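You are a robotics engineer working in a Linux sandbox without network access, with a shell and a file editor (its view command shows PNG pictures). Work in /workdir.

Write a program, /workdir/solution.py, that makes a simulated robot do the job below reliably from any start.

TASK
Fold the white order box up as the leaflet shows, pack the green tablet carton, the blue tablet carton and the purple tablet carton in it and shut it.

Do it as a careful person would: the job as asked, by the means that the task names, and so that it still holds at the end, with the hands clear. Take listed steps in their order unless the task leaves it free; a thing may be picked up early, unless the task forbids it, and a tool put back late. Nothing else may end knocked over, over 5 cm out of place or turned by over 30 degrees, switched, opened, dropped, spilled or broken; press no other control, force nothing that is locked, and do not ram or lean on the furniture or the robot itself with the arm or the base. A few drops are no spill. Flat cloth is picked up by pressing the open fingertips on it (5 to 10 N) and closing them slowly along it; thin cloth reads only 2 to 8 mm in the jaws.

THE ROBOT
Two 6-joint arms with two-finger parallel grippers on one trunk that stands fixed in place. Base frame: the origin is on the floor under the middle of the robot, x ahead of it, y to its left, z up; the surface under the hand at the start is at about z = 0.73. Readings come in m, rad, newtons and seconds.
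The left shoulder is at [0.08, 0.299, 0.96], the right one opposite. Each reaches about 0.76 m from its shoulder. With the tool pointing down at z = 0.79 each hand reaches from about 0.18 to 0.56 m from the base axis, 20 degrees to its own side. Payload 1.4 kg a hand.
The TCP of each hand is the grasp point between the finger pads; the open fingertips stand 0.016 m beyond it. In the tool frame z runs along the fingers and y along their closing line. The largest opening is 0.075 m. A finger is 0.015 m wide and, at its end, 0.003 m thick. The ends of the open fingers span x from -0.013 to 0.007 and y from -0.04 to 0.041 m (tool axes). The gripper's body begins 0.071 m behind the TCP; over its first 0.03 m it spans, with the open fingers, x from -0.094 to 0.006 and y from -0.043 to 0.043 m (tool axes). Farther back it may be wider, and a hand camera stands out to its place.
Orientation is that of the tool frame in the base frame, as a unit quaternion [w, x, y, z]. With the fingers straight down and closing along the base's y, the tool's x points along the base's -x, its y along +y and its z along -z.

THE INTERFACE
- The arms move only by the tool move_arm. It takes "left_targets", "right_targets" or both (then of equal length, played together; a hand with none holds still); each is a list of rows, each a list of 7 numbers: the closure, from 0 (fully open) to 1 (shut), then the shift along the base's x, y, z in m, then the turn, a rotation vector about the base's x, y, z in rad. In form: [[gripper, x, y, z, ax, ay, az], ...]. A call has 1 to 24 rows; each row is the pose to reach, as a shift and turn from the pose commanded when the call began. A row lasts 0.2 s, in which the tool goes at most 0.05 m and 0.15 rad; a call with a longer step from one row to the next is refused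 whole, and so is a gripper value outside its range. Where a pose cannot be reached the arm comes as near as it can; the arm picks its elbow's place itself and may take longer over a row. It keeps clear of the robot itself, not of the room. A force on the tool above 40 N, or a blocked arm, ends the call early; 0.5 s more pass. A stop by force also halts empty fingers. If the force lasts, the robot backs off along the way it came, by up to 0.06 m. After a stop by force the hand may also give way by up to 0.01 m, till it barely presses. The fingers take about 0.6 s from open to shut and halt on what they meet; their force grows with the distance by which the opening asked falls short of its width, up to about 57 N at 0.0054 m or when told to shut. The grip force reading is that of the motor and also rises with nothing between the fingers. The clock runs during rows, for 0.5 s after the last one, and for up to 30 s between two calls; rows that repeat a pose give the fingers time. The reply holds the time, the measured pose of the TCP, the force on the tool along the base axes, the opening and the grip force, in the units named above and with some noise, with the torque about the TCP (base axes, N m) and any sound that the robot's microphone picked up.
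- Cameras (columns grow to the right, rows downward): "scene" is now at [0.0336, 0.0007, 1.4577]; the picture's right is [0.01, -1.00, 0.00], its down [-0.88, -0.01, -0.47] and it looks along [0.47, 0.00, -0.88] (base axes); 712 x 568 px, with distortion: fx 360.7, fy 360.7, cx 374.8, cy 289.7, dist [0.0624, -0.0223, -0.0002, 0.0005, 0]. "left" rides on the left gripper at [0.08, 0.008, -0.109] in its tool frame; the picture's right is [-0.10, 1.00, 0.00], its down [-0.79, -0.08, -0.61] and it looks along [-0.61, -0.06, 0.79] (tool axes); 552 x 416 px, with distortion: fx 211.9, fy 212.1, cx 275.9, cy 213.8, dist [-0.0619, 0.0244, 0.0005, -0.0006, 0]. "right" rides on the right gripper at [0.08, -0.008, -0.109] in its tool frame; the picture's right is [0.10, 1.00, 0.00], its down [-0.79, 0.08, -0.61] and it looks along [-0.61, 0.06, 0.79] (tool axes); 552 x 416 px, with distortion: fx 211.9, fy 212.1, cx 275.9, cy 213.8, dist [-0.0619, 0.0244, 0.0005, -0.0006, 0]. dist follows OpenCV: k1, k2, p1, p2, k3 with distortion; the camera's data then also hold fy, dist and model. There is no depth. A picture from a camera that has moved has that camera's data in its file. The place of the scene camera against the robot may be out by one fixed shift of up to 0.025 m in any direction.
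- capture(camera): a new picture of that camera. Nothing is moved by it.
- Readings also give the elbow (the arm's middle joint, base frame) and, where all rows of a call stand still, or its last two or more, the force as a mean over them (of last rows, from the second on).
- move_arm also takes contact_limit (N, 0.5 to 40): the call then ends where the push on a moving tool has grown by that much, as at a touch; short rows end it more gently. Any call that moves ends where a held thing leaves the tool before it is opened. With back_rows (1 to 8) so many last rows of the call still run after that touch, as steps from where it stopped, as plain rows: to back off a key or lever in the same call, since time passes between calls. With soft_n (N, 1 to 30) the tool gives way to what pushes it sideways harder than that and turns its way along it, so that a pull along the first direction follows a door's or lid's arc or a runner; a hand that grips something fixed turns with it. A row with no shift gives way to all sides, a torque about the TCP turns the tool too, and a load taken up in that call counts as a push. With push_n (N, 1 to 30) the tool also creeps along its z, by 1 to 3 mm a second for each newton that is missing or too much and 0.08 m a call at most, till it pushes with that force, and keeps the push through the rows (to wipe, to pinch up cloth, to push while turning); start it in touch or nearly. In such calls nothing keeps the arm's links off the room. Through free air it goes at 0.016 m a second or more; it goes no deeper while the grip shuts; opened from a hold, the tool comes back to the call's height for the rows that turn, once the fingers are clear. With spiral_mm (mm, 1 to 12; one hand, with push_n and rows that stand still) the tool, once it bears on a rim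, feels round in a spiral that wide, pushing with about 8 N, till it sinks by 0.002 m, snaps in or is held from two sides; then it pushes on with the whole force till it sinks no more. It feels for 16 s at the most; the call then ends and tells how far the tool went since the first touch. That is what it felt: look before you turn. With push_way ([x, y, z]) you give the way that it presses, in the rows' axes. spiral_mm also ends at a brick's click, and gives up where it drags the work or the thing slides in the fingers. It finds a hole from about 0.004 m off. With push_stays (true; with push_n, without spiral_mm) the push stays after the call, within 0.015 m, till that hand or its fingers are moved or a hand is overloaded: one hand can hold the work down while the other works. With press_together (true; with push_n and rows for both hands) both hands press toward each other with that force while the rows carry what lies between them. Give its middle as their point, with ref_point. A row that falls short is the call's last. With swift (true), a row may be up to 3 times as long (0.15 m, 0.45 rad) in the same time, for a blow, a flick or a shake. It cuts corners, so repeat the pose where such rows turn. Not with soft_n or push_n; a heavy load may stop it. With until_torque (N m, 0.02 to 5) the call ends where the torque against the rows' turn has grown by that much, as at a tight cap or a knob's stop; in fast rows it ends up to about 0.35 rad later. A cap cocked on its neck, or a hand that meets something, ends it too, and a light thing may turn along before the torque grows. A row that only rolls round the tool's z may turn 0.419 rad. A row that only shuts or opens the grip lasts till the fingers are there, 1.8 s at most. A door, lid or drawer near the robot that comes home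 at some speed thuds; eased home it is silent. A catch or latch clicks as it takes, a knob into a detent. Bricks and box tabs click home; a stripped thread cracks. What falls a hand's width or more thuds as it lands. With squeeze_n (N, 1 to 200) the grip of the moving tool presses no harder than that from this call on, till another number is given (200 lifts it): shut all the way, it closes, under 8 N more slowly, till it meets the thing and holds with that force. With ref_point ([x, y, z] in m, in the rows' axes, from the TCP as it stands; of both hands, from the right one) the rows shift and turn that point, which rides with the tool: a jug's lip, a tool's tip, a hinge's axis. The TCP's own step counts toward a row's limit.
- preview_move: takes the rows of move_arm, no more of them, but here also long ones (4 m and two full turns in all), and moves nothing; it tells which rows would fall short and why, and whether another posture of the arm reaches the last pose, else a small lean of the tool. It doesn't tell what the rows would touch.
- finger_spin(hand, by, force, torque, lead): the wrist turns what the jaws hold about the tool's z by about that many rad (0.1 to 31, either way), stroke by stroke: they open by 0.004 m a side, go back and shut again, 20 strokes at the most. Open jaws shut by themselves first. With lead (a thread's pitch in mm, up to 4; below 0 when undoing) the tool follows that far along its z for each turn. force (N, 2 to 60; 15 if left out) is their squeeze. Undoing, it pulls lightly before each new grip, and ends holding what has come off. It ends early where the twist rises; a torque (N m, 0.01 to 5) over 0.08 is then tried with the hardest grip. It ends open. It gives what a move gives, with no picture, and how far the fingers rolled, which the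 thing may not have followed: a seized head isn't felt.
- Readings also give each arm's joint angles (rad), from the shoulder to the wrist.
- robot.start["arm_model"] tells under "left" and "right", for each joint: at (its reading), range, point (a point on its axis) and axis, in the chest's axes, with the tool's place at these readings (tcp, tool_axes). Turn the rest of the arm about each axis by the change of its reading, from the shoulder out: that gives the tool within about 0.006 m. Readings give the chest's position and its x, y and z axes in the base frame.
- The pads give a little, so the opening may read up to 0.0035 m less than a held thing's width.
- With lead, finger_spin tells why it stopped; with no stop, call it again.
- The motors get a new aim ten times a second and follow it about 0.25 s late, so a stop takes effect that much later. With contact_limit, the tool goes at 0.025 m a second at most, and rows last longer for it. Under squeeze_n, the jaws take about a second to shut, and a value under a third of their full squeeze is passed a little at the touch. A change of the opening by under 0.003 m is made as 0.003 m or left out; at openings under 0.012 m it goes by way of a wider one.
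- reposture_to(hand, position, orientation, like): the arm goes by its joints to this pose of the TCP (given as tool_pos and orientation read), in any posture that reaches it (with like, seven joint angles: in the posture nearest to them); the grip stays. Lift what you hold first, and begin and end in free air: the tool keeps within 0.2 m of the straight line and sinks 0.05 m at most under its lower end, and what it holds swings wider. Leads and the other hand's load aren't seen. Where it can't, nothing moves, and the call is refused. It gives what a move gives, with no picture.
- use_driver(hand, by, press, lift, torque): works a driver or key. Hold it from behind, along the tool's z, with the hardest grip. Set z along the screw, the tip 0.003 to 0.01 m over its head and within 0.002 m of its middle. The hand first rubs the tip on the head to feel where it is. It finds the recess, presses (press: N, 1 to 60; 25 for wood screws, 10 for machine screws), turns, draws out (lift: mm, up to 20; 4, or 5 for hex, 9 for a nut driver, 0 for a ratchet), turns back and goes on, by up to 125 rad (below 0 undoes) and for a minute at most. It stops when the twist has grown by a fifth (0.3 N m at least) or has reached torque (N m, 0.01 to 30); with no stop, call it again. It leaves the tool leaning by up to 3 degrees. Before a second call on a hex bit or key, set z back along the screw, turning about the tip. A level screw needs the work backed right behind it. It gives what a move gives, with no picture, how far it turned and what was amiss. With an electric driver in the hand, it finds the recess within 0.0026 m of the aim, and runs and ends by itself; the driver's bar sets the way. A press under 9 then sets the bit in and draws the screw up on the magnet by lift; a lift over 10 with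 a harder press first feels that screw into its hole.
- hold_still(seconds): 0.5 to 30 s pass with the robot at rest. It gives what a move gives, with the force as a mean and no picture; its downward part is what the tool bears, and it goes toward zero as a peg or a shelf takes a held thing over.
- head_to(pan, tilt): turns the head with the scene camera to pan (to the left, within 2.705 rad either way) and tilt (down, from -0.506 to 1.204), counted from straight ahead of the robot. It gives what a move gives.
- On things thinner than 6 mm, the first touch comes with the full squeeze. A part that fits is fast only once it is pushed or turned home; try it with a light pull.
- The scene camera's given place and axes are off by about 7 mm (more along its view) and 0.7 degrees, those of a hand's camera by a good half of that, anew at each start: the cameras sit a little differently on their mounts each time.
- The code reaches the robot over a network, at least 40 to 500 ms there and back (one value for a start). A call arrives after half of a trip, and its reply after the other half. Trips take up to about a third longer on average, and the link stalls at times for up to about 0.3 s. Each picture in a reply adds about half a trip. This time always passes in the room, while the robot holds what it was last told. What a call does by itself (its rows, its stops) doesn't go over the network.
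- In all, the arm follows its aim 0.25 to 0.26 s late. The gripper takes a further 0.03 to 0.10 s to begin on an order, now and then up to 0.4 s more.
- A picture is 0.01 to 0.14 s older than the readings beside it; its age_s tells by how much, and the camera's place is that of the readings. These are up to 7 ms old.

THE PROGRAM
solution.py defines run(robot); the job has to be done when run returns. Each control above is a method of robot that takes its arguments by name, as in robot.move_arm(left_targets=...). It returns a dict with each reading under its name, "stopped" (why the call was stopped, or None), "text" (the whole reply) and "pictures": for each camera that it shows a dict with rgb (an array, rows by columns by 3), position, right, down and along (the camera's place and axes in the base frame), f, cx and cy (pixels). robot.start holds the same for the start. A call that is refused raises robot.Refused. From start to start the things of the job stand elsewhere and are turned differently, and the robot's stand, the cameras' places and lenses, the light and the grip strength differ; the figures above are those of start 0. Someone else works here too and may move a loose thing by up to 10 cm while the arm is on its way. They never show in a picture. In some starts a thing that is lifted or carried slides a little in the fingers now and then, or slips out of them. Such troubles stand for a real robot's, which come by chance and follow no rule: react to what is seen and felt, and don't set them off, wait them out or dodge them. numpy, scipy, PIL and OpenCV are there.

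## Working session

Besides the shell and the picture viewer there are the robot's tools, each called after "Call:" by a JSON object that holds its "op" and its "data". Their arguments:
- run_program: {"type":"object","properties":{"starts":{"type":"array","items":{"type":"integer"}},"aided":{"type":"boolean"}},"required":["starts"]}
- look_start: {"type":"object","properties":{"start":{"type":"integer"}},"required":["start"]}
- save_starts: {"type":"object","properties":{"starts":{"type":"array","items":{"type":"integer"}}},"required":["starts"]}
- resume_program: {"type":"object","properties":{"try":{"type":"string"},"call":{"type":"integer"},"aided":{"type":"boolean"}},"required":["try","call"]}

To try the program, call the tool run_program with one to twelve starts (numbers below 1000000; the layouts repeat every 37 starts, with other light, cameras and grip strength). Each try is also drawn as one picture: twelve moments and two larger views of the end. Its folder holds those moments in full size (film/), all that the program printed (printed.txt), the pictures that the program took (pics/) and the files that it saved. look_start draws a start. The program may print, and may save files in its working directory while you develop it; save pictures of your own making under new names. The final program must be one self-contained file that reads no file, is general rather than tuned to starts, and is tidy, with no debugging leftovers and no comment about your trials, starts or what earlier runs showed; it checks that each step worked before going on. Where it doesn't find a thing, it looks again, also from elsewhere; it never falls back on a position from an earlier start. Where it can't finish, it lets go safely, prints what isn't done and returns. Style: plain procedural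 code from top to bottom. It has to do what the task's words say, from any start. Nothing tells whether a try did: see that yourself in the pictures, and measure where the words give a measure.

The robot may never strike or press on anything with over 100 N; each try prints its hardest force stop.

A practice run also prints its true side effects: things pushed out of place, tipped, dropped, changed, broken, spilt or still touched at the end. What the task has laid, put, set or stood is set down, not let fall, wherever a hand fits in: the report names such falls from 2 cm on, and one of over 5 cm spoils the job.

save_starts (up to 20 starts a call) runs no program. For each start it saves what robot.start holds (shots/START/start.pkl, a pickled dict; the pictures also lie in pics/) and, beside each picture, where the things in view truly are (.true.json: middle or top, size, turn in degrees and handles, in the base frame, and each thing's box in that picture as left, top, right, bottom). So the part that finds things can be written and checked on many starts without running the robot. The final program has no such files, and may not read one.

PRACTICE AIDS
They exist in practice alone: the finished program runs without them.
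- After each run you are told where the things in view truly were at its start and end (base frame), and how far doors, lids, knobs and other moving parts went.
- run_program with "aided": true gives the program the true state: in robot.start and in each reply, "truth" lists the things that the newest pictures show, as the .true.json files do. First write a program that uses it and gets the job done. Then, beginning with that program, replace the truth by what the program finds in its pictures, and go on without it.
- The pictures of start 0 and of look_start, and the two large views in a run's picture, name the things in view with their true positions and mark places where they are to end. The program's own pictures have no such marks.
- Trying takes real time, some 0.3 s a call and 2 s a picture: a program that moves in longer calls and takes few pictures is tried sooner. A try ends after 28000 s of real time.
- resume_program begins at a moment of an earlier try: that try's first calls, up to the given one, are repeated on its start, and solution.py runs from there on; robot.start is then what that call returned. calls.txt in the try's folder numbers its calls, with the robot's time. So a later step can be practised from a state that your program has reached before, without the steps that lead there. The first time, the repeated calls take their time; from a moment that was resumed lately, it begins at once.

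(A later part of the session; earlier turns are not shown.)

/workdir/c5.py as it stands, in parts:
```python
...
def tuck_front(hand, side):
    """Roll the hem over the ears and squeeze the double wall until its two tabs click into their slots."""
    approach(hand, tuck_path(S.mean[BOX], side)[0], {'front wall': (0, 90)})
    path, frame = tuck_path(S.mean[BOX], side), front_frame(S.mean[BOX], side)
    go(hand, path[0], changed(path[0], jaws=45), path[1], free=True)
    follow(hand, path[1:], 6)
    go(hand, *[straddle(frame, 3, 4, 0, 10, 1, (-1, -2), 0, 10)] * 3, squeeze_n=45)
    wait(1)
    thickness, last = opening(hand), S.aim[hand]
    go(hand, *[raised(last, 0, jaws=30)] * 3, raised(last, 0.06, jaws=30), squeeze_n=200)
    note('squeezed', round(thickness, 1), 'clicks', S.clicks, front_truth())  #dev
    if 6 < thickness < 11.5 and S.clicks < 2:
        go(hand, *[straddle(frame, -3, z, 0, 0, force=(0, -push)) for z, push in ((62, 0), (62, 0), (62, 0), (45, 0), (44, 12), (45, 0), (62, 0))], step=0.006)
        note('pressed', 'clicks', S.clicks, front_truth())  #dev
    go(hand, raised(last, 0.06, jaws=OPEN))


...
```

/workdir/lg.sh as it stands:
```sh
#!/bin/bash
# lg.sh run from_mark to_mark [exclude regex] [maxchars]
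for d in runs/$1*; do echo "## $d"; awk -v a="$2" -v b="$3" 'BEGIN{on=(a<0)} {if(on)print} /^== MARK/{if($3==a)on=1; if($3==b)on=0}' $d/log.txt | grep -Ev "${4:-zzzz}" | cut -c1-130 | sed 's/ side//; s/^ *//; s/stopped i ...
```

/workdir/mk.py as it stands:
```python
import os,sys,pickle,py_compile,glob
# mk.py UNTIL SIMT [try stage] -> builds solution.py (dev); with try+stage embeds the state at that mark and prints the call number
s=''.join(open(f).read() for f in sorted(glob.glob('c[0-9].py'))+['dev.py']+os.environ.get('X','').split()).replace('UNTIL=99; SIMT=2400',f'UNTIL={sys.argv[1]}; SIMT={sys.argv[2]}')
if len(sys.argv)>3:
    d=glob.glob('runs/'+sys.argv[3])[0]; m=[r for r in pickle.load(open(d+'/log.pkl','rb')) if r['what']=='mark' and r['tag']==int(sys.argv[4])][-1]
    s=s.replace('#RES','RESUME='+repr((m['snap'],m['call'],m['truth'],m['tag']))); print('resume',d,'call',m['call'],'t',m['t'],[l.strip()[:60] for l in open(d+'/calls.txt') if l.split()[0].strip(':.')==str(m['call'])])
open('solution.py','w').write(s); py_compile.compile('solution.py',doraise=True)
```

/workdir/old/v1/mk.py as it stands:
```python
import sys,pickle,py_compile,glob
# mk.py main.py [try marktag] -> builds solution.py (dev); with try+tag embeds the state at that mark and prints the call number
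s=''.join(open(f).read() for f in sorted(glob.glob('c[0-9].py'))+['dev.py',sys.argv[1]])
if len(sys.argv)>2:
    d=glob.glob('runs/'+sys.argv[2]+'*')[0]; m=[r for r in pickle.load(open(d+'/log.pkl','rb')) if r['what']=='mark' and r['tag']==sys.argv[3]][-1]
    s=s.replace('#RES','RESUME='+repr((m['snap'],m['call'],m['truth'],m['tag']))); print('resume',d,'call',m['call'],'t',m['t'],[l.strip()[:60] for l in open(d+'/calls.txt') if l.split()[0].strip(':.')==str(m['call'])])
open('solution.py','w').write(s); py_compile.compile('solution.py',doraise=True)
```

```bash
cd /workdir; ./lg.sh 063_start2 7 9 zzz 1800; grep -h MARK runs/063*/log.txt | cut -c4-140; ls runs/063_start2/film | tail -4
```

```text
## runs/063_start2
plan lid=0 16 [0.38 0.04 367.13] legs 1|leg right front wall -1 [0.38 0.04 7.13]|L 734 r q80 [5 -5 -1] Rfe83/90|grip 9.0|L 741 r q80 [5 -3 -0] Rfe83/90|way (right, -1) 0.25|L 744 r q71 [6 -3 -1] Rfe83/90|L 750 l q77 [8 -2 -1] Rfe83/90|grip 2.5|L 759 l q64 [7 0 -2] Rfe83/90 bw33/35 lid0/12|over bw91 lid31 fl55 [-7 1 0]|ready bw91 lid51 fl56 [-7 -1 0]|148 bw90 lid60 fl66 [-7 -1 0]|150 bw83 lid71 fl80 [-7 -1 0]|156 bw84 lid75 fl92 [-7 -1 0]|162 bw84 lid76 fl93 [-7 -1 0]|169 bw85 lid80 fl95 [-7 -1 0]|pressed bw91 lid93 fl86 [-7 -2 0]|L 790 s q78 [5 2 -1] Rfe82/90 wt85/95 iw94/85 fl60/82|lid=96 [47, 45, 42, 50, 41, 52] [89 90] bw87 lid96 fl82 [-5 -1 0]|== MARK 8 call 791 t 1272 [0.38 0.03 8.2 ] Rs90 Ls90 Rfe90 Lfe90 Rbe83 Lbe90 fw89 wt95 iw85 bw87 lid96 Rw90 Lw88 fl82|END 1272.5 Rs90 Ls90 Rfe90 Lfe90 Rbe83 Lbe90 fw89 wt95 iw85 bw87 lid96 Rw90 Lw88 fl82|
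MARK 0 call 19 t 44 [  0.38   0.03 170.56] 
MARK 1 call 106 t 197 [  0.38   0.03 170.56] 
MARK 2 call 216 t 398 [  0.37   0.13 198.95] Rs82 Ls73
MARK 3 call 307 t 547 [ 0.34  0.18 88.12] Rs67 Ls59 Rfe89 Lfe86 Rbe88 Lbe88
MARK 4 call 444 t 754 [ 0.33  0.2  84.63] Rs82 Ls73 Rfe88 Lfe85 Rbe87 Lbe87 wt39 iw50
MARK 0 call 19 t 48 [  0.42   0.08 -93.1 ] 
MARK 1 call 77 t 147 [  0.42   0.08 -93.1 ] 
MARK 2 call 139 t 263 [  0.38   0.08 -92.47] Rs80 Ls80
MARK 3 call 222 t 406 [   0.44    0.14 -180.02] Rs64 Ls65 Rfe82 Lfe88 Rbe81 Lbe89
MARK 4 call 274 t 489 [   0.45    0.12 -180.4 ] Rs80 Ls80 Rfe82 Lfe89 Rbe81 Lbe89 wt82 iw3
MARK 5 call 456 t 725 [   0.44    0.12 -180.57] Rs88 Ls88 Rfe90 Lfe90 Rbe80 Lbe88 fw89 wt82 iw96
MARK 6 call 618 t 995 [  0.34   0.07 -23.43] Rs89 Ls89 Rfe90 Lfe90 Rbe80 Lbe88 fw89 wt84 iw95 Rw93 Lw91 fl55
MARK 7 call 731 t 1172 [ 0.38 -0.02 22.13] Rs89 Ls89 Rfe90 Lfe90 Rbe80 Lbe88 fw89 wt86 iw93 Rw93 Lw91 fl55
MARK 8 call 791 t 1272 [0.38 0.03 8.2 ] Rs90 Ls90 Rfe90 Lfe90 Rbe83 Lbe90 fw89 wt95 iw85 bw87 lid96 Rw90 Lw88 fl82
MARK 0 call 19 t 52 [  0.36   0.04 -92.04] 
MARK 1 call 79 t 171 [  0.36   0.04 -92.04] 
MARK 2 call 151 t 323 [  0.34  -0.08 -94.58] Rs74 Ls79
MARK 3 call 223 t 467 [ 0.38 -0.17 52.77] Rs60 Ls64 Rfe89 Lfe89 Rbe90 Lbe90
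MARK 4 call 289 t 590 [ 0.34 -0.13 52.02] Rs74 Ls79 Rfe83 Lfe87 Rbe88 Lbe89 wt47 iw11
MARK 0 call 19 t 50 [  0.36   0.06 -81.46] 
MARK 1 call 78 t 148 [  0.36   0.06 -81.46] 
MARK 2 call 146 t 292 [  0.35   0.07 -97.68] Rs74 Ls81
MARK 3 call 231 t 449 [ 0.39 -0.03 66.43] Rs59 Ls65 Rfe89 Lfe90 Rbe84 Lbe86
MARK 4 call 297 t 554 [ 0.36 -0.07 52.83] Rs74 Ls81 Rfe86 Lfe89 Rbe83 Lbe85 wt79
08_1066s.png
09_1238s.png
10_1242s.png
11_1275s.png
```

```bash
cd /workdir && for s in 2 3 5 13; do echo "## $s"; awk '/MARK 4/{on=1} /MARK 5/{on=0} on' runs/063_start$s/log.txt | grep -E "squeezed|pressed|way|!!|grip" | sed 's/^ *//; s/stopped in row//; s/the force on the tool passed its limit.*/FORCE/; s/the held thing left the tool.*/LEFT/; s/squeezed/sq/; s/clicks/c/' | cut -c1-70 | tr '\n' '|' | head -c 1300; echo; done
```

```text
## 2
way ('right', 1) 0.21|grip 2.1|sq 0.0 c 0 58/88/3 S81/80 E83/90|!! 340 follow  3 (left hand): LEFT|sq 8.5 c 0 90/70/108 S88/88 E90/90|pressed c 0 90/70/108 S88/88 E90/90|!! 377 follow  1 (left hand): FORCE|way ('right', 1) 0.22|!! 412 follow  1 (left hand): FORCE|way ('right', 1) 0.22|!! 452 tuck_front  ['heard: click, click']|sq 8.5 c 2 89/82/96 S88/88 E90/90|
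## 3
grip 2.2|way ('left', -1) 0.24|grip 2.2|!! 343 follow  3 (right hand): LEFT|sq 8.6 c 0 90/70/108 S88/88 E90/90|pressed c 0 52/48/58 S75/80 E85/86|!! 373 follow  3 (right hand): LEFT|sq 31.0 c 0 52/27/66 S74/80 E89/88|!! 398 follow  3 (right hand): LEFT|!! 405 follow  3 (right hand): LEFT|sq 33.1 c 0 85/19/107 S84/84 E89/89|!! 433 follow  3 (right hand): LEFT|sq 23.0 c 0 72/31/75 S79/81 E87/88|way ('left', -1) 0.24|!! 474 follow  3 (right hand): LEFT|!! 477 follow  3 (right hand): LEFT|sq 34.9 c 0 82/14/106 S84/84 E88/88|!! 504 follow  3 (right hand): LEFT|sq 37.4 c 0 53/14/85 S74/80 E89/89|!! 533 follow  3 (right hand): LEFT|sq 33.1 c 0 83/17/107 S85/85 E88/88|!! 561 follow  3 (right hand): LEFT|sq 33.5 c 0 85/15/105 S82/82 E88/88|!! 590 follow  3 (right hand): LEFT|sq 29.9 c 0 86/25/105 S84/84 E89/89|way ('left', -1) 0.25|!! 623 follow  3 (right hand): LEFT|!! 630 follow  3 (right hand): LEFT|!! 635 follow  1 (right hand): FORCE|way ('left', -1) 0.25|!! 666 follow  3 (right hand): LEFT|sq 31.0 c 0 87/27/108 S84/84 E89/89|!! 695 follow  3 (right hand): LEFT|sq 28.4 c 0 81/14/106 S84/84 E88/88|!! 725 follow  3 (right hand): LEFT|sq 31.7 c 0 85/21/107 S85/85 E89/89|!! 746 follow  3 (right hand): LEFT|!! 754 follow  3 (right hand): LEFT|sq 34.6 c 0 82/9/106 S82/82 E88/88|!! 782 foll
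## 5
grip 2.0|way ('right', 1) 0.24|grip 2.0|sq 0.0 c 0 61/91/2 S77/82 E91/88|sq 0.0 c 0 60/88/2 S75/82 E91/88|sq 0.0 c 0 63/88/1 S75/82 E92/90|sq 0.0 c 0 61/89/2 S75/82 E91/89|way ('right', 1) 0.23|sq 0.0 c 0 61/88/2 S75/82 E90/88|sq 0.0 c 0 61/86/0 S75/81 E91/91|sq 0.0 c 0 60/86/2 S74/81 E90/88|!! 539 tuck_front  4 (left hand): FORCE|way ('right', 1) 0.22|sq 0.0 c 0 63/93/2 S80/82 E92/90|sq 0.0 c 0 65/92/2 S81/84 E93/87|sq 0.0 c 0 63/91/2 S79/82 E92/90|sq 0.0 c 0 66/91/2 S80/82 E94/90|sq 0.0 c 0 64/92/2 S80/82 E93/90|way ('right', 1) 0.22|sq 0.0 c 0 65/95/2 S83/85 E94/87|sq 0.0 c 0 66/95/2 S85/86 E91/88|sq 0.0 c 0 64/94/2 S81/84 E93/87|!! 790 tuck_front  3 (left hand): FORCE|way ('right', 1) 0.21|sq 0.0 c 0 66/96/2 S84/86 E95/88|!! 849 tuck_front  3 (left hand): FORCE|way ('right', 1) 0.21|sq 0.0 c 0 68/96/2 S85/86 E95/90|sq 0.0 c 0 68/94/3 S83/85 E98/90|!! 936 tuck_front  3 (left hand): FORCE|way ('right', 1) 0.21|sq 0.0 c 0 67/94/2 S83/85 E95/89|sq 0.0 c 0 67/95/2 S84/85 E94/90|!! 1027 tuck_front  3 (left hand): FORCE|way ('right', 1) 0.21|sq 0.0 c 0 67/94/2 S83/85 E96/90|sq 0.0 c 0 65/92/2 S81/82 E92/89|!! 1115 tuck_front  4 (left hand): FORCE|way ('right', 1) 0.2|sq 0.0 c 0 67/95/3 S84/86 E95/89|sq 0.0 c 0 69/92/2 S82/84 E96/91|sq 0.0 c 0 70/94/2 S84/86 E97/90|sq 0.0 c 0 70/91/1
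## 13
grip 2.2|way ('left', -1) 0.24|grip 2.2|!! 491 follow  3 (right hand): LEFT|!! 494 follow  3 (right hand): LEFT|sq 22.3 c 0 69/46/57 S82/79 E89/84|!! 521 follow  3 (right hand): LEFT|sq 8.4 c 0 57/40/66 S82/77 E88/83|pressed c 0 40/41/71 S82/74 E88/83|!! 546 follow  3 (right hand): LEFT|!! 553 follow  3 (right hand): LEFT|!! 557 follow  2 (right hand): FORCE|way ('left', -1) 0.23|!! 588 follow  3 (right hand): LEFT|sq 8.4 c 0 54/31/71 S82/74 E88/83|pressed c 0 42/26/64 S82/74 E88/83|!! 617 follow  3 (right hand): LEFT|!! 624 follow  3 (right hand): LEFT|!! 628 follow  1 (right hand): FORCE|way ('left', -1) 0.22|!! 655 follow  1 (right hand): LEFT|!! 662 follow  1 (right hand): LEFT|!! 665 follow  3 (right hand): LEFT|!! 669 follow  1 (right hand): LEFT|sq 31.0 c 0 80/16/111 S88/88 E88/88|!! 695 follow  3 (right hand): LEFT|!! 701 tuck_front  2 (right hand): FORCE|grip 2.2|way ('left', -1) 0.24|!! 750 follow  2 (right hand): LEFT|sq 30.1 c 0 86/23/111 S86/86 E89/89|!! 774 follow  2 (right hand): LEFT|!! 780 follow  3 (right hand): LEFT|sq 32.9 c 0 85/14/110 S84/84 E89/89|!! 805 follow  3 (right hand): LEFT|!! 808 follow  3 (right hand): LEFT|!! 814 follow  2 (right hand): LEFT|!! 817 follow  3 (right hand): LEFT|!! 822 follow  1 (right hand): FORCE|way ('left', -1) 0.22|!! 847 fol
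```

```bash
cd /workdir && cat tk.py; python3 tk.py 063_start2 left 345-366; python3 tk.py 063_start2 left 440-455
```

```text
import pickle,numpy as np,sys,glob
L=pickle.load(open(glob.glob('runs/'+sys.argv[1])[0]+'/log.pkl','rb')); h=sys.argv[2]
for a in sys.argv[3:]:
  a,b=map(int,a.split('-'))
  for r in L:
    if r['what']=='move_arm' and a<=r['call']<=b: print(r['call'],'Fz',round(r[h+'_contact_force'][2]),'G',round(r[h+'_grasp_force']),'w',round(r[h+'_grip_width']*1000),'z',round(r[h+'_tool_pos'][2]*1000-746),*[r['tr'][k] for k in('front wall','wall top','inner wall')],'S',*[r['tr'][k] for k in('right side','left side')],'E',*[r['tr'][k] for k in('right front ear','left front ear')])
345 Fz 18 G 1 w 38 z 3 89 98 34 S 90 91 E 90 90
346 Fz 2 G 28 w 18 z 4 88 80 86 S 88 88 E 89 89
348 Fz -1 G 0 w 30 z 63 90 70 108 S 88 88 E 90 90
349 Fz 0 G 42 w 0 z 58 90 70 108 S 88 88 E 90 90
350 Fz -2 G 0 w 75 z 62 90 70 108 S 88 88 E 90 90
351 Fz 1 G 0 w 75 z 83 90 70 108 S 88 88 E 90 90
354 Fz 0 G 0 w 45 z 36 90 70 107 S 88 88 E 90 90
355 Fz 0 G 0 w 45 z 36 90 70 107 S 88 88 E 90 90
356 Fz -1 G 0 w 45 z 37 90 70 107 S 88 88 E 90 90
357 Fz -1 G 0 w 45 z 34 90 70 107 S 88 88 E 90 90
358 Fz -1 G 0 w 45 z 36 90 70 107 S 88 88 E 90 90
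359 Fz -2 G 0 w 45 z 35 90 70 107 S 88 88 E 90 90
360 Fz -1 G 0 w 45 z 38 90 70 107 S 88 88 E 90 90
361 Fz -2 G 0 w 45 z 45 90 70 107 S 88 88 E 90 90
362 Fz 1 G 0 w 45 z 48 90 70 107 S 88 88 E 90 90
363 Fz 1 G 0 w 45 z 43 90 70 107 S 88 88 E 90 90
364 Fz -2 G 0 w 45 z 37 90 70 107 S 88 88 E 90 90
365 Fz -2 G 0 w 45 z 41 90 70 107 S 88 88 E 90 90
366 Fz -1 G 0 w 45 z 32 90 70 107 S 88 88 E 90 90
440 Fz -1 G 0 w 45 z 36 89 71 103 S 88 88 E 90 90
441 Fz -1 G 0 w 42 z 21 89 71 103 S 88 88 E 90 90
442 Fz 0 G 0 w 42 z 17 89 71 103 S 88 88 E 90 90
443 Fz 0 G 1 w 42 z 30 89 71 103 S 88 88 E 90 90
444 Fz -2 G 0 w 42 z 38 89 71 103 S 88 88 E 90 90
445 Fz 0 G 0 w 42 z 33 89 71 103 S 88 88 E 90 90
446 Fz 0 G 0 w 38 z 19 89 71 103 S 88 88 E 90 90
447 Fz 1 G 1 w 32 z 19 89 71 102 S 88 88 E 90 90
448 Fz 1 G 0 w 35 z 19 89 71 102 S 88 88 E 90 90
449 Fz 9 G 0 w 38 z 4 89 71 102 S 88 88 E 90 90
450 Fz 6 G 36 w 9 z 4 90 71 109 S 88 88 E 90 90
452 Fz -1 G 0 w 30 z 60 89 82 96 S 88 88 E 90 90
453 Fz -1 G 0 w 75 z 61 89 82 96 S 88 88 E 90 90
```

```bash
cd /workdir && for s in 2 5 3 13; do echo "## $s"; awk '/MARK 4/{on=1} on' runs/063_start$s/log.txt | grep -E '^ +[0-9]+ \[' | awk 'NR>3 && NR<=18' | sed 's/^ *//; s/\.//g; s/  */ /g; s/\[ /[/; s/-0/0/g' | tr '\n' '|'; echo; done; for s in 2 5 3 13; do awk '/MARK 1/{on=1} /MARK 2/{on=0} on' runs/063_start$s/log.txt | grep -E 'stroke|closed' | sed 's/^ *//; s/stroke/s/;s/lead/l/' | tr '\n' '|'; echo;  awk '/MARK 3/{on=1} /MARK 4/{on=0} on' runs/063_start$s/log.txt | grep -E 'stroke|closed' | sed 's/^ *//; s/stroke/s/;s/lead/l/' | tr '\n' '|'; echo; done
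```

```text
## 2
0 [3 0 1] 44 32/65/0 S79/80 E83/89|1 [0 -2 0] 44 34/84/2 S79/80 E83/89|2 [-1 -2 -2] 45 43/93/3 S79/80 E83/89|3 [-1 2 0] 45 54/88/3 S79/80 E83/89|4 [0 2 1] 45 74/78/3 S79/80 E91/89|5 [1 0 0] 45 82/77/3 S80/81 E101/100|6 [1 0 -1] 42 92/79/5 S86/86 E116/114|7 [2 3 -5] 42 92/79/8 S86/86 E116/114|8 [1 -2 -1] 42 92/81/7 S87/87 E116/115|9 [1 -1 -1] 42 88/83/4 S86/86 E110/109|10 [2 -1 4] 42 91/90/5 S91/91 E113/113|11 [2 2 -6] 37 91/91/7 S92/92 E112/112|12 [2 -2 -16] 33 91/89/10 S92/92 E112/112|13 [2 0 -26] 32 91/88/11 S92/92 E111/111|14 [1 4 -30] 37 91/88/13 S92/92 E111/111|
## 5
0 [3 0 0] 45 31/63/-1 S74/81 E86/89|1 [2 -1 -2] 45 33/81/1 S74/81 E86/89|2 [-2 -2 1] 45 41/96/2 S74/81 E86/89|3 [-1 1 2] 45 55/87/2 S74/81 E86/89|4 [-1 2 2] 45 74/76/1 S74/81 E96/89|5 [0 -1 2] 45 86/75/1 S77/82 E112/101|6 [2 1 -2] 42 92/76/5 S82/85 E123/110|7 [2 3 -5] 42 92/80/7 S86/87 E126/110|8 [1 -1 1] 42 90/87/4 S88/88 E125/109|9 [1 -1 1] 43 86/87/3 S86/87 E118/103|10 [1 0 1] 42 89/88/3 S88/88 E122/106|11 [2 2 -7] 38 89/92/4 S92/90 E124/106|12 [3 -1 -18] 35 89/90/6 S92/90 E123/106|13 [2 1 -29] 35 89/90/7 S92/90 E123/106|14 [0 4 -32] 38 90/89/8 S92/90 E123/106|
## 3
0 [0 0 3] 45 32/47/11 S74/80 E83/87|1 [1 0 3] 45 47/53/11 S74/80 E83/87|2 [0 -3 0] 45 65/60/12 S74/80 E83/87|3 [0 -3 -4] 45 68/61/14 S74/80 E83/87|4 [0 2 -3] 45 73/56/14 S74/80 E84/87|5 [-1 -4 1] 45 92/57/15 S78/81 E110/100|6 [-1 2 -3] 42 92/59/23 S80/82 E113/101|7 [-1 4 -5] 42 92/60/31 S83/83 E114/101|8 [-1 1 -1] 42 92/64/26 S84/84 E114/101|9 [-3 -3 -2] 42 91/64/18 S82/83 E111/100|10 [-2 -2 -1] 42 91/64/24 S83/84 E111/100|11 [-1 -1 -4] 38 91/69/35 S90/86 E112/99|12 [-2 -5 -10] 32 91/75/38 S92/87 E106/95|13 [-3 -2 -18] 35 91/74/44 S92/87 E105/96|14 [-2 -1 3] 38 88/96/44 S90/90 E89/89|
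## 13
0 [-2 1 -1] 45 29/34/29 S82/74 E88/85|1 [-1 -2 -2] 45 35/42/38 S82/74 E88/85|2 [-1 -2 -2] 45 49/48/42 S82/74 E88/85|3 [1 -2 -3] 45 56/47/43 S82/74 E88/85|4 [0 -1 -1] 45 74/41/37 S82/74 E88/85|5 [0 -3 -1] 45 86/40/40 S82/75 E89/98|6 [0 -3 -1] 42 94/38/50 S81/79 E122/110|7 [0 -1 -5] 42 94/39/51 S81/80 E122/111|8 [-1 -3 -1] 42 93/40/51 S81/80 E116/111|9 [-1 -2 0] 42 90/44/50 S81/80 E94/106|10 [-1 -3 1] 42 92/44/50 S81/81 E100/109|11 [0 -1 -7] 38 92/43/59 S82/84 E101/109|12 [-1 -4 14] 32 88/72/74 S87/87 E90/90|13 [-1 -2 7] 35 87/71/74 S87/87 E89/89|14 [0 2 0] 38 87/71/74 S87/87 E89/89|
s 0 -27 4 Ls=54 l 23 -11|s 30 -32 4 Ls=101 l 55 -14|closed Ls=136 20 18|s 0 -29 3 Rs=44 l 25 -14|s 31 -37 2 Rs=101 l 60 -16|closed Rs=135 23 22|
s 0 -27 2 hem=51 l 23 -12|s 21 -30 2 hem=113 l 50 -18|s 53 -34 1 hem=113 l 90 0|closed hem=150 17 17|
s 0 -29 3 Rs=21 l 25 -16|s 24 -33 2 Rs=104 l 55 -17|closed Rs=134 16 18|s 0 -29 4 Ls=24 l 25 -16|s 27 -32 3 Ls=104 l 55 -15|closed Ls=136 18 18|
s 0 -28 -2 hem=53 l 24 -9|s 20 -28 -2 hem=66 l 44 -11|s 28 -32 -2 hem=105 l 55 -16|closed hem=144 14 14|
s 0 -29 0 Ls=0 l 25 -17|s 2 -28 -1 Ls=25 l 24 -17|s 28 -34 -1 Ls=99 l 55 -16|closed Ls=134 19 20|s 0 -27 -1 Rs=30 l 23 -17|s 33 -34 -1 Rs=96 l 59 -15|closed Rs=125 20 20|
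s 0 -28 -2 hem=47 l 24 -13|s 18 -29 -2 hem=60 l 44 -13|s 20 -29 -2 hem=63 l 46 -13|s 27 -34 -2 hem=72 l 55 -16|closed hem=109 15 16|
s 0 -29 -2 Ls=25 l 24 -18|s 28 -33 -1 Ls=11 l 55 -17|closed Ls=11 17 19|s 19 -33 -1 Ls=10 l 50 -15|closed Ls=10 16 18|s 39 -41 -1 Ls=101 l 90 1|closed Ls=125 25 25|s 0 -27 1 Rs=45 l 23 -10|s 34 -33 0 Rs=109 l 60 -17|closed Rs=138 20 20|
s 0 -26 -2 hem=17 l 22 -16|s 16 -30 -2 hem=63 l 42 -14|s 23 -35 -1 hem=68 l 55 -15|closed hem=116 14 15|s 70 -34 -2 hem=118 l 90 0|s 81 -69 -8 hem=114 l 90 -1|s 82 -35 -2 hem=113 l 90 1|closed hem=159 19 17|
```

```bash
cd /workdir; wc -l c?.py dev.py mk.py mock.py; cat c5.py
```

```text
   268 c1.py
   391 c2.py
   149 c3.py
   396 c4.py
   440 c5.py
   266 c6.py
    64 dev.py
     7 mk.py
    47 mock.py
  2028 total
# ---------------------------------------------------------------- folding a flap with one hand

# Card springs back, so each fold is taken further than it is to stay, and some are held there.
# crease, way outward, width (mm), the angle to fold it to, seconds to hold it, the least angle that it has to keep
FLAPS = {
    'right side': ((86.5, 0), (1, 0), 40.7, 150, 8, 65),
    'left side': ((-86.5, 0), (-1, 0), 40.7, 150, 8, 65),
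    'hem': ((0, -101), (0, -1), 41.2, 158, 4, 59),
    'right lid wing': ((82, 159), (1, 0), 33, 180, 0, 73),
    'left lid wing': ((-82, 159), (-1, 0), 33, 180, 0, 73),
    'lid flap': ((0, 200.6), (0, 1), 32.7, 100, 0, 48),
}
PRESS = 17.0


def flap_angle(name):
    return S.mean[BOX] @ (fold_direction(name) > 0)


def flap_frame(box, name, facing):
    (x, y), way = FLAPS[name][:2]
    return crease_frame(box, (x + 18 * facing * (name == 'hem'), y), way, facing)


def over_flap(box, name, facing):
    return straddle(flap_frame(box, name, facing), 10, 62, 0, OPEN)


def flap_outline(hand, name, facing):
    frame = flap_frame(ORIGIN, name, facing)
    return {hand: [over_flap(ORIGIN, name, facing)] + [straddle(frame, -33, 3, tilt, jaws, -1, (-4, -PRESS))
                                                       for tilt, jaws in ((0, OPEN), (40, 55), (40, 20))]}


def flap_ways(*names):
    return [way(name, fold_flap, (hand, name, facing), flap_outline(hand, name, facing))
            for name in names for hand in HANDS for facing in (1, -1)]


def pinch_flap(hand, name, facing):
    """One stroke: the inner finger holds the card down while the outer one takes the flap's edge up.

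    Tells whether the flap came high enough to be folded right over.
    """
    width, final, seconds = FLAPS[name][2:5]
    frame = flap_frame(S.mean[BOX], name, facing)
    start = max(flap_angle(name), 0)
    flat = width * sind(start) < 8
    inner = -min(69 - width * cosd(start), width + 9, 36 if name == 'hem' else 99)
    level = -2.5 if flat else 0
    go(hand, straddle(frame, inner, 11, level, OPEN, -1), free=True, squeeze_n=200)
    settle(hand)
    go(hand, straddle(frame, inner, 3, level, OPEN, -1),
       straddle(frame, inner, 3, level, OPEN, -1, (0, -PRESS), 0.1 if flat else -1), step=0.005)
    inner, height = fingertip(hand, frame, -1)
    level = np.degrees(np.arcsin(pose(hand)[1][:, 2] @ frame.out)) - 0.3
    depth, force, path = max(width * sind(start) - 3, 1), (-4.5, -PRESS), []
    top = np.clip(np.degrees(np.arcsin(np.clip((width * sind(55) - depth) / -inner, 0, 1))), 28, 40)
    for share in np.clip(np.arange(-2, 14) / 10, 0, 1):
        tilt, reach = level + share * (top - level), -inner - 4 * share * flat
        lead = np.degrees(np.arcsin(min(1, (depth + reach * sind(tilt)) / width)))
        flush = reach * cosd(tilt) + 1.5
        span = flush + width * cosd(lead)
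        path.append(straddle(frame, -reach, height, tilt, span, -1, force, -0.5 if flat and not share else -1, min(16, span - flush)))
    go(hand, *path, swing=0.14, squeeze_n=16)
    note('stroke', round(start), round(inner), round(height), name, 'lead', round(lead), round(opening(hand) - span))  #dev
    ready = lead > 50 and not flat
    if ready:
        over = min(final, 158)
        last = (1.5 + 1.5 * cosd(over) - inner * sind(over)) / sind(over - top)
        for jaws, squeeze in ((flush, 16), (last, 28)):
            go(hand, *[straddle(frame, inner, height, top, w, -1, force)
                       for w in np.linspace(opening(hand), jaws, 2 + int(abs(opening(hand) - jaws) / 4))[1:]], squeeze_n=squeeze)
        note('closed', name, round(opening(hand)), round(jaws))  #dev
        if final > over:
            last = max(last, 18)
            go(hand, *[straddle(frame, inner, height, np.degrees(np.arcsin(3 / last)), last, -1, (0, -PRESS), 0.2)] * 2)
            note('flattened', name)  #dev
            go(hand, straddle(frame, inner, height, top, last, -1, (0, -PRESS)))
        if seconds:
            wait(seconds)
    inner = fingertip(hand, frame, -1)[0]
    go(hand, *[straddle(frame, inner, height, top, w, -1, (0, -PRESS)) for w in np.linspace(opening(hand), OPEN, 5)[1:]],
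       straddle(frame, inner, height, 10, OPEN, -1, (0, -PRESS)), squeeze_n=200)
    inner = fingertip(hand, frame, -1)[0]
    go(hand, straddle(frame, inner, height, 10, OPEN, -1), straddle(frame, inner, 25, 10, OPEN, -1))
    return ready


def fold_flap(hand, name, facing):
    approach(hand, over_flap(S.mean[BOX], name, facing), {name: (0, 105)} if name in S.tried else None)
    S.tried.add(name)
    for _ in range(5):
        try:
            over = pinch_flap(hand, name, facing)
        except Halted:
            over = False
            let_go(hand)
        loosen(0.006, 2)
        go(hand, over_flap(S.mean[BOX], name, facing), free=True)
        see_box(hand, {name: (0, 105 if over else min(flap_angle(name) + 70, 105))})
        if over and flap_angle(name) > FLAPS[name][5]:
            return True
        if ease(flap_outline(hand, name, facing), S.mean[:3]) < ENOUGH:
            break
    return False


# ---------------------------------------------------------------- the ears

def ear_name(end, which):
    return ('right ' if which > 0 else 'left ') + ('back' if end > 0 else 'front') + ' ear'


def ear_pose(box, end, which, fold, z=3, press=0, wide=0):
    """One fingertip is the pivot on the flat card while the other is behind the ear (end: 1 back, which: 1 right)."""
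    pivot = np.array([which * 35, end * 83])
    behind = 1.5 + 4 * (fold > 60) + wide
    push = np.array([which * (86.5 - 34 * sind(fold) + behind * cosd(fold)), end * (53.3 + 34 * cosd(fold) + behind * sind(fold))])
    span = np.linalg.norm(push - pivot)
    way = about(UP, which * end * np.degrees(np.arcsin(6 / span)))[:2, :2] @ (push - pivot) / span
    frame = crease_frame(box, pivot, way, -which * end)
    return straddle(frame, 0, z, 5 if fold < 20 else 3, min(np.sqrt(span ** 2 - 36), OPEN), -1, (0, -press))


def ear_ways():
    return [way(ear_name(end, which), fold_ear, (hand, end, which),
                {hand: [ear_pose(ORIGIN, end, which, 0, 55, wide=25)] + [ear_pose(ORIGIN, end, which, fold, 3, 14) for fold in (0, 90, 160)]})
            for end in (1, -1) for which in (1, -1) for hand in HANDS]


def fold_ear(hand, end, which):
    name = ear_name(end, which)
    side = PANELS[name][0]
    approach(hand, ear_pose(S.mean[BOX], end, which, 0, 55, wide=25), {name: (0, 105)} if name in S.tried else None)
    S.tried.add(name)
    S.done.discard('upright ' + side)
    box = S.mean[:3].copy()
    go(hand, ear_pose(box, end, which, 0, 55, wide=25), ear_pose(box, end, which, 0, 11, wide=25), free=True)
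    go(hand, ear_pose(box, end, which, 0, wide=25), ear_pose(box, end, which, 0, 3, 14, wide=25), step=0.005)
    for fold in (0, 30, 60, 90, 120, 140, 160):
        go(hand, ear_pose(box, end, which, fold - 15, 3, 14), ear_pose(box, end, which, fold, 3, 14), step=0.005, swing=0.06)
    note('swept', name, side)  #dev
    go(hand, *[ear_pose(box, end, which, fold, 3, 14) for fold in (140, 120, 100, 80)], ear_pose(box, end, which, 70),
       ear_pose(box, end, which, 70, 55), ear_pose(box, end, which, 0, 55, wide=25))
    loosen(0.003, 1.5)
    expect(FOLD[side], 68, 6)
    see_box(hand, {name: (0, 105)})
    return angle(name) > 68


def upright_ways():
    """Sweeping the ears leaves the sides leaning outward; a grip on each sets it upright again."""
    return [way('upright ' + name, slide_box, (hand, name, facing), grip_outline(hand, name, facing))
            for name in ('right side', 'left side') for hand in HANDS for facing in (1, -1)]


# ---------------------------------------------------------------- the front, with one hand holding the floor down

FRONT = [FOLD['front wall'], FOLD['wall top'], FOLD['inner wall']]


def hold_path(box, side):
    """The way of the holding hand from the back onto the floor; its camera is at that side (1 right)."""
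    frame = crease_frame(box, (15 * side, 0), (0, 1), -side)
    return [straddle(frame, r, z, -35, 0, force=(0, -push)) for r, z, push in ((45, 60, 0), (27, 14, 0), (25, 4, 0), (25, 4, PRESS))]


def hold_down(hand, path_at):
    """Set the shut fingers down along the path that path_at gives for the box, and leave them pressing."""
    rest(other(hand))
    approach(hand, changed(path_at(S.mean[BOX])[0], jaws=OPEN))
    path = path_at(S.mean[BOX])
    go(hand, path[0], path[0], path[1], free=True)
    go(hand, *path[2:], step=0.005)
    loosen(0.002, 0.7)
    return path


def front_frame(box, side):
    return crease_frame(box, (12 * side, -56.5), (0, -1), side)


def raise_pose(box, side, fold, jaws, back=20, pull=0):
    """The jaws round the standing hem, `back` mm from its foot, with the front wall folded by so much."""
    tilt = -20 + 0.55 * fold
    return straddle(front_frame(box, side), 41 * cosd(fold) - back * sind(tilt), 1.5 + 41 * sind(fold) + back * cosd(tilt),
                    tilt, jaws, force=(-pull * sind(fold), pull * cosd(fold)))


def tuck_path(box, side):
    """The outer finger pushes the front wall upright while the inner one rolls the hem down inside it.

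    The hem wedges the ears inward as it comes down on them; it is eased off once, so that they spring back.
    """
    frame = front_frame(box, side)
    return [straddle(frame, r, z, tilt, jaws, 1, force, bears) for r, z, tilt, jaws, bears, *force in (
        (82, 50, -60, OPEN, 0, 0, 0), (80, 17, -60, 45, 0, 0, 0), (45, 16, -60, 45, -1, -2, 0), (26, 17, -60, 45, -1, -3, 0),
        (14, 20, -60, 45, 0.5, -5, 1), (5, 22, -59, 45, 1, -7, 0), (4.5, 22, -45, 44, 0, -5, -2), (4.5, 22, -30, 43, -1, -2, -5),
        (4.5, 22, -22, 42, -1, -2, -7), (4.5, 22, -30, 43, -1, -3, -3), (4.5, 22, -35, 43, -1, -4, -1), (4.5, 22, -30, 43, -1, -2, -5),
        (4.5, 22, -14, 38, -1, -2, -10), (4, 21, 0, 32, -1, -4, -8), (4, 10, 0, 34, 0, -2, -6), (4, 3, 0, 38, 0, -2, -10))]


def follow(hand, path, exact=0):
    """Go through the waypoints one by one, each time adding to the next what the soft arm lacked at the last.

    The first `exact` of them are gone to again while the hand is more than a few millimetres off.
    """
    offset = np.zeros(3)
    for i, w in enumerate(path):
        for _ in range(3 if i < exact else 1):
            go(hand, changed(w, p=w.p + offset), step=0.012)
            short = w.p - pose(hand)[0]
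            offset = np.clip(offset + 0.45 * short, -0.012, 0.012)
            if np.linalg.norm(short) < 0.0035:
                break
            S.last_q[hand] = read_joints(hand)
        note(i, (short @ about(UP, S.mean[2]) * 1000).round(), round(opening(hand)), front_truth())  #dev


def raise_front(hand, side):
    """Crease the front wall by lifting it by its hem."""
    approach(hand, raise_pose(S.mean[BOX], side, 0, OPEN, 70))
    box = S.mean[:3].copy()
    go(hand, raise_pose(box, side, 0, 45, 70), raise_pose(box, side, 0, 45), free=True)
    fold = 30 * (1 < grip(hand, raise_pose(box, side, 0, 0), 40) < 8)
    if fold:
        follow(hand, [raise_pose(box, side, up, 0, pull=4.5) for up in (20, 45, 65)])
    go(hand, raise_pose(box, side, fold, 0), *[raise_pose(box, side, fold, 45)] * 3, raise_pose(box, side, fold, OPEN, 70), squeeze_n=200)
    expect(FOLD['front wall'], fold, 5)


def tuck_front(hand, side):
    """Roll the hem over the ears and squeeze the double wall until its two tabs click into their slots."""
    approach(hand, tuck_path(S.mean[BOX], side)[0], {'front wall': (0, 90)})
    path, frame = tuck_path(S.mean[BOX], side), front_frame(S.mean[BOX], side)
    go(hand, path[0], changed(path[0], jaws=45), path[1], free=True)
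    follow(hand, path[1:], 6)
    go(hand, *[straddle(frame, 3, 4, 0, 10, 1, (-1, -2), 0, 10)] * 3, squeeze_n=45)
    wait(1)
    thickness, last = opening(hand), S.aim[hand]
    go(hand, *[raised(last, 0, jaws=30)] * 3, raised(last, 0.06, jaws=30), squeeze_n=200)
    note('squeezed', round(thickness, 1), 'clicks', S.clicks, front_truth())  #dev
    if 6 < thickness < 11.5 and S.clicks < 2:
        go(hand, *[straddle(frame, -3, z, 0, 0, force=(0, -push)) for z, push in ((62, 0), (62, 0), (62, 0), (45, 0), (44, 12), (45, 0), (62, 0))], step=0.006)
        note('pressed', 'clicks', S.clicks, front_truth())  #dev
    go(hand, raised(last, 0.06, jaws=OPEN))


def front_ways():
    return [way('front', fold_front, (holder, side),
                {holder: hold_path(ORIGIN, side)[::3],
                 other(holder): [raise_pose(ORIGIN, side, fold, 45, 70) for fold in (0, 65)] + tuck_path(ORIGIN, side)[1::2]}, 90 + 90 * side)
            for holder, side in (('right', 1), ('left', -1))]


def fold_front(holder, side):
    worker = other(holder)
    path = hold_down(holder, lambda box: hold_path(box, side))
    for _ in range(5):
        if S.clicks > 1:
            break
        if angle('front wall') < 20:
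            raise_front(worker, side)
        else:
            tuck_front(worker, side)
            expect(FRONT, (52, 76, 25), 10)
    if S.clicks > 1:
        expect(FRONT, (89, 84, 96), 2)
        expect([FOLD[name] for name in ('right side', 'left side', 'right front ear', 'left front ear')], 89, 1)
    see_box(worker)
    go(holder, *path[2::-1], raised(path[0], 0.04))
    loosen(0.003, 1)
    return S.clicks > 1


# ---------------------------------------------------------------- the lid, with one hand holding the box down

LID = [FOLD['back wall'], FOLD['lid']]
LID_SPRUNG = (53, 55)


def lid_fold():
    return S.mean[LID].sum()


def weigh_path(box, side):
    """The way of the holding hand over the front wall onto the middle carton."""
    frame = crease_frame(box, (10 * side, -10), (0, -1), side)
    return [straddle(frame, back * sind(40), 20 + back * cosd(40) + up, -40, 0, force=(0, -push))
            for back, up, push in ((70, 12, 0), (2, 8, 0), (0, 0, 0), (0, 0, 13))]


def stop_path(box, side):
    """The way of the holding hand onto the top of the front wall."""
    frame = crease_frame(box, (22 * side, -52), (0, -1), side)
    return [straddle(frame, r, z, -55, 0, force=(0, -push)) for r, z, push in ((30, 75, 0), (0, 53, 0), (0, 46, 0), (0, 46, 16))]


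def wing_pose(box, side, fold, jaws, above=0, pull=0):
    """The jaws round a standing wing (1 right), with the back wall folded by so much."""
    frame = crease_frame(box, (side * 81, 56.5 + 104 * cosd(fold) - 21 * sind(fold)), (side, 0), side)
    w = straddle(frame, 0, 104 * sind(fold) + 21 * cosd(fold) - 10 + above, 0, jaws)
    return waypoint(w.p, w.R, jaws, pull * (cosd(fold) * UP - sind(fold) * frame.along), ORIGIN)


def on_lid(fold, far, off=0):
    """The point `far` mm along the lid's outside and `off` mm from it, in the plane across the back wall's foot.

    `fold` is the angle of lid and back wall together; the wall goes first unless the lid is creased already.
    """
    wall, off = min(np.interp(angle('lid'), (10, 40), (fold, fold / 2)), 90), off + 1.5
    return np.array([41 * cosd(wall) + far * cosd(fold) + off * sind(fold), 1.5 + 41 * sind(wall) + far * sind(fold) - off * cosd(fold)])


def on_flap(fold, bend, far):
    return on_lid(fold, 103, -1.5) + [far * cosd(fold + bend) + 1.5 * sind(fold + bend), far * sind(fold + bend) - 1.5 * cosd(fold + bend)]


def lid_frame(box, side):
    return crease_frame(box, (0, 56.5), (0, 1), -side)


def against(fold, push):
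    return -push * sind(fold), push * cosd(fold)


def scoop_pose(box, side, fold, push=0, off=0, far=72):
    """The open jaws round the lid's ridge, the outer fingertip behind the lid."""
    return straddle(lid_frame(box, side), *on_lid(fold, far, off), np.interp(fold, (45, 90, 120), (-58, -45, -42)), 70, 1,
                    against(fold + np.interp(fold, (60, 100), (0, 25)), push))


def ridge_pose(box, side, fold, bend, push, pinch, far, deep):
    """One fingertip pushes behind the lid's ridge, `far` mm along it, and the other `deep` mm down the flap."""
    rear = on_lid(fold, far)
    line = rear - on_flap(fold, bend, deep)
    return straddle(lid_frame(box, side), *rear, np.degrees(np.arctan2(line[1], line[0])), np.linalg.norm(line), 1,
                    np.add(against(fold, push), against(fold + bend, pinch)), 0)


def press_pose(box, side, fold, push, off=0):
    return straddle(lid_frame(box, side), *on_lid(fold, 50, off), -18, OPEN, 1, against(fold, push))


def lid_ways():
    return [way('lid', None, (holder, side),
                {holder: weigh_path(ORIGIN, side)[::3] + stop_path(ORIGIN, side)[::3],
                 other(holder): [wing_pose(ORIGIN, side, fold, 30, 30) for fold in (0, 40, 72)]
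                 + [scoop_pose(ORIGIN, side, 33, 0, 12, 130), scoop_pose(ORIGIN, side, 33), scoop_pose(ORIGIN, side, 100, 3),
                    ridge_pose(ORIGIN, side, 123, 56, 2, 2, 70, 14), ridge_pose(ORIGIN, side, 156, 104, 5, 7, 50, 21),
                    press_pose(ORIGIN, side, 180, 14)]}, 90 + 90 * side)
            for holder, side in (('left', 1), ('right', -1))]


def lift_lid(hand, side):
    """Crease the back wall by lifting the lid by one wing, so that a finger fits under it."""
    approach(hand, wing_pose(S.mean[BOX], side, 0, OPEN, 50))
    box = S.mean[:3].copy()
    go(hand, wing_pose(box, side, 0, 30, 50), wing_pose(box, side, 0, 30), free=True)
    fold = 40 * (1 < grip(hand, wing_pose(box, side, 0, 0), 20) < 8)
    if fold:
        go(hand, *[wing_pose(box, side, up, 0, pull=2.5) for up in range(12, 73, 12)])
        wait(6)
        go(hand, wing_pose(box, side, 55, 0), wing_pose(box, side, fold, 0))
    go(hand, *[wing_pose(box, side, fold, 30)] * 3, wing_pose(box, side, fold, 30, 50), wing_pose(box, side, fold, OPEN, 50), squeeze_n=200)
    see_box(hand, {'back wall': (0, 70)})


def tuck_lid(holder, side):
    """Swing the lid over and steer its flap down inside the front wall."""
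    worker = other(holder)
    weigh = hold_down(holder, lambda box: weigh_path(box, side))
    S.tried.add('lid')
    for _ in range(2):
        if lid_fold() < 22:
            lift_lid(worker, side)
    box, fold, bend = S.mean[:3].copy(), lid_fold(), 56
    if fold < 22:
        raise Halted
    travel(worker, scoop_pose(box, side, fold, 0, 12, 130))
    go(worker, scoop_pose(box, side, fold, 0, 10), free=True)
    go(worker, *[scoop_pose(box, side, up, 2 if up < 110 else 3) for up in range(50, 121, 10) if up > fold],
       *[ridge_pose(box, side, up, bend, 2, 2, 70, 14) for up in (122, 123)])
    note('over', lid_truth())  #dev

    # With the ridge between the worker's fingers the box stays put while the holder moves to the front wall.
    stop = stop_path(box, side)
    go(holder, weigh[2])
    go(holder, raised(weigh[0], -0.007), *stop[:2], free=True)
    go(holder, *stop[2:], step=0.005)
    go(worker, ridge_pose(box, side, 135, bend, 2, 1.5, 70, 16), ridge_pose(box, side, 146, bend, 2, 1, 50, 20))
    note('ready', lid_truth())  #dev
    for step in ((148, 75, 3, 4, 50, 21), (150, 92, 4, 6, 50, 21), (156, 104, 5, 7, 50, 21), (162, 104, 6, 7, 50, 19), (169, 102, 6, 7, 50, 16)):
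        go(worker, ridge_pose(box, side, *step), step=0.008)
        note(step[0], lid_truth())  #dev
    go(worker, ridge_pose(box, side, 171, 90, 9, 0, 50, 8), press_pose(box, side, 174, 10))
    go(holder, stop[2], stop[0])
    press_lid(worker, side)


def press_lid(hand, side):
    go(hand, press_pose(S.mean[BOX], side, 180, 14))
    wait(8)
    note('pressed', lid_truth())  #dev
    go(hand, press_pose(S.mean[BOX], side, 180, 0), press_pose(S.mean[BOX], side, 180, 0, 70))


def see_lid():
    """Take the hands away and see how far the lid stands open."""
    def score(state):
        expect(LID, state, 8)
        return locate(view).score

    expect(LID, LID_SPRUNG, 8)
    loosen(0.01, 3)
    rest(*HANDS)
    view = picture('scene')
    scores = [round(score(state)) for state in ((0, 0), (30, 0), (55, 10), LID_SPRUNG, (75, 75), (87, 95))]  #dev
    expect(LID, max(((0, 0), (30, 0), (55, 10), LID_SPRUNG, (75, 75), (87, 95)), key=score), 8)
    if not look(view):
        find_box()
    note('lid', scores, S.mean[LID].round(), lid_truth())  #dev
    S.tried.discard('lid')


def shut_box():
    """One try at shutting the box; tells whether it is seen to be shut."""
    if 'lid' in S.tried:
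        see_lid()
    if lid_fold() < 145:
        tuck_lid(*bring(lid_ways()).arguments)
    elif lid_fold() < 170:
        hand, side = max(((hand, side) for hand in HANDS for side in (1, -1)),
                         key=lambda choice: ease({choice[0]: [press_pose(ORIGIN, choice[1], 180, 14)]}, S.mean[:3]))
        approach(hand, press_pose(S.mean[BOX], side, 180, 0, 70))
        S.tried.add('lid')
        press_lid(hand, side)
    return 'lid' not in S.tried
```

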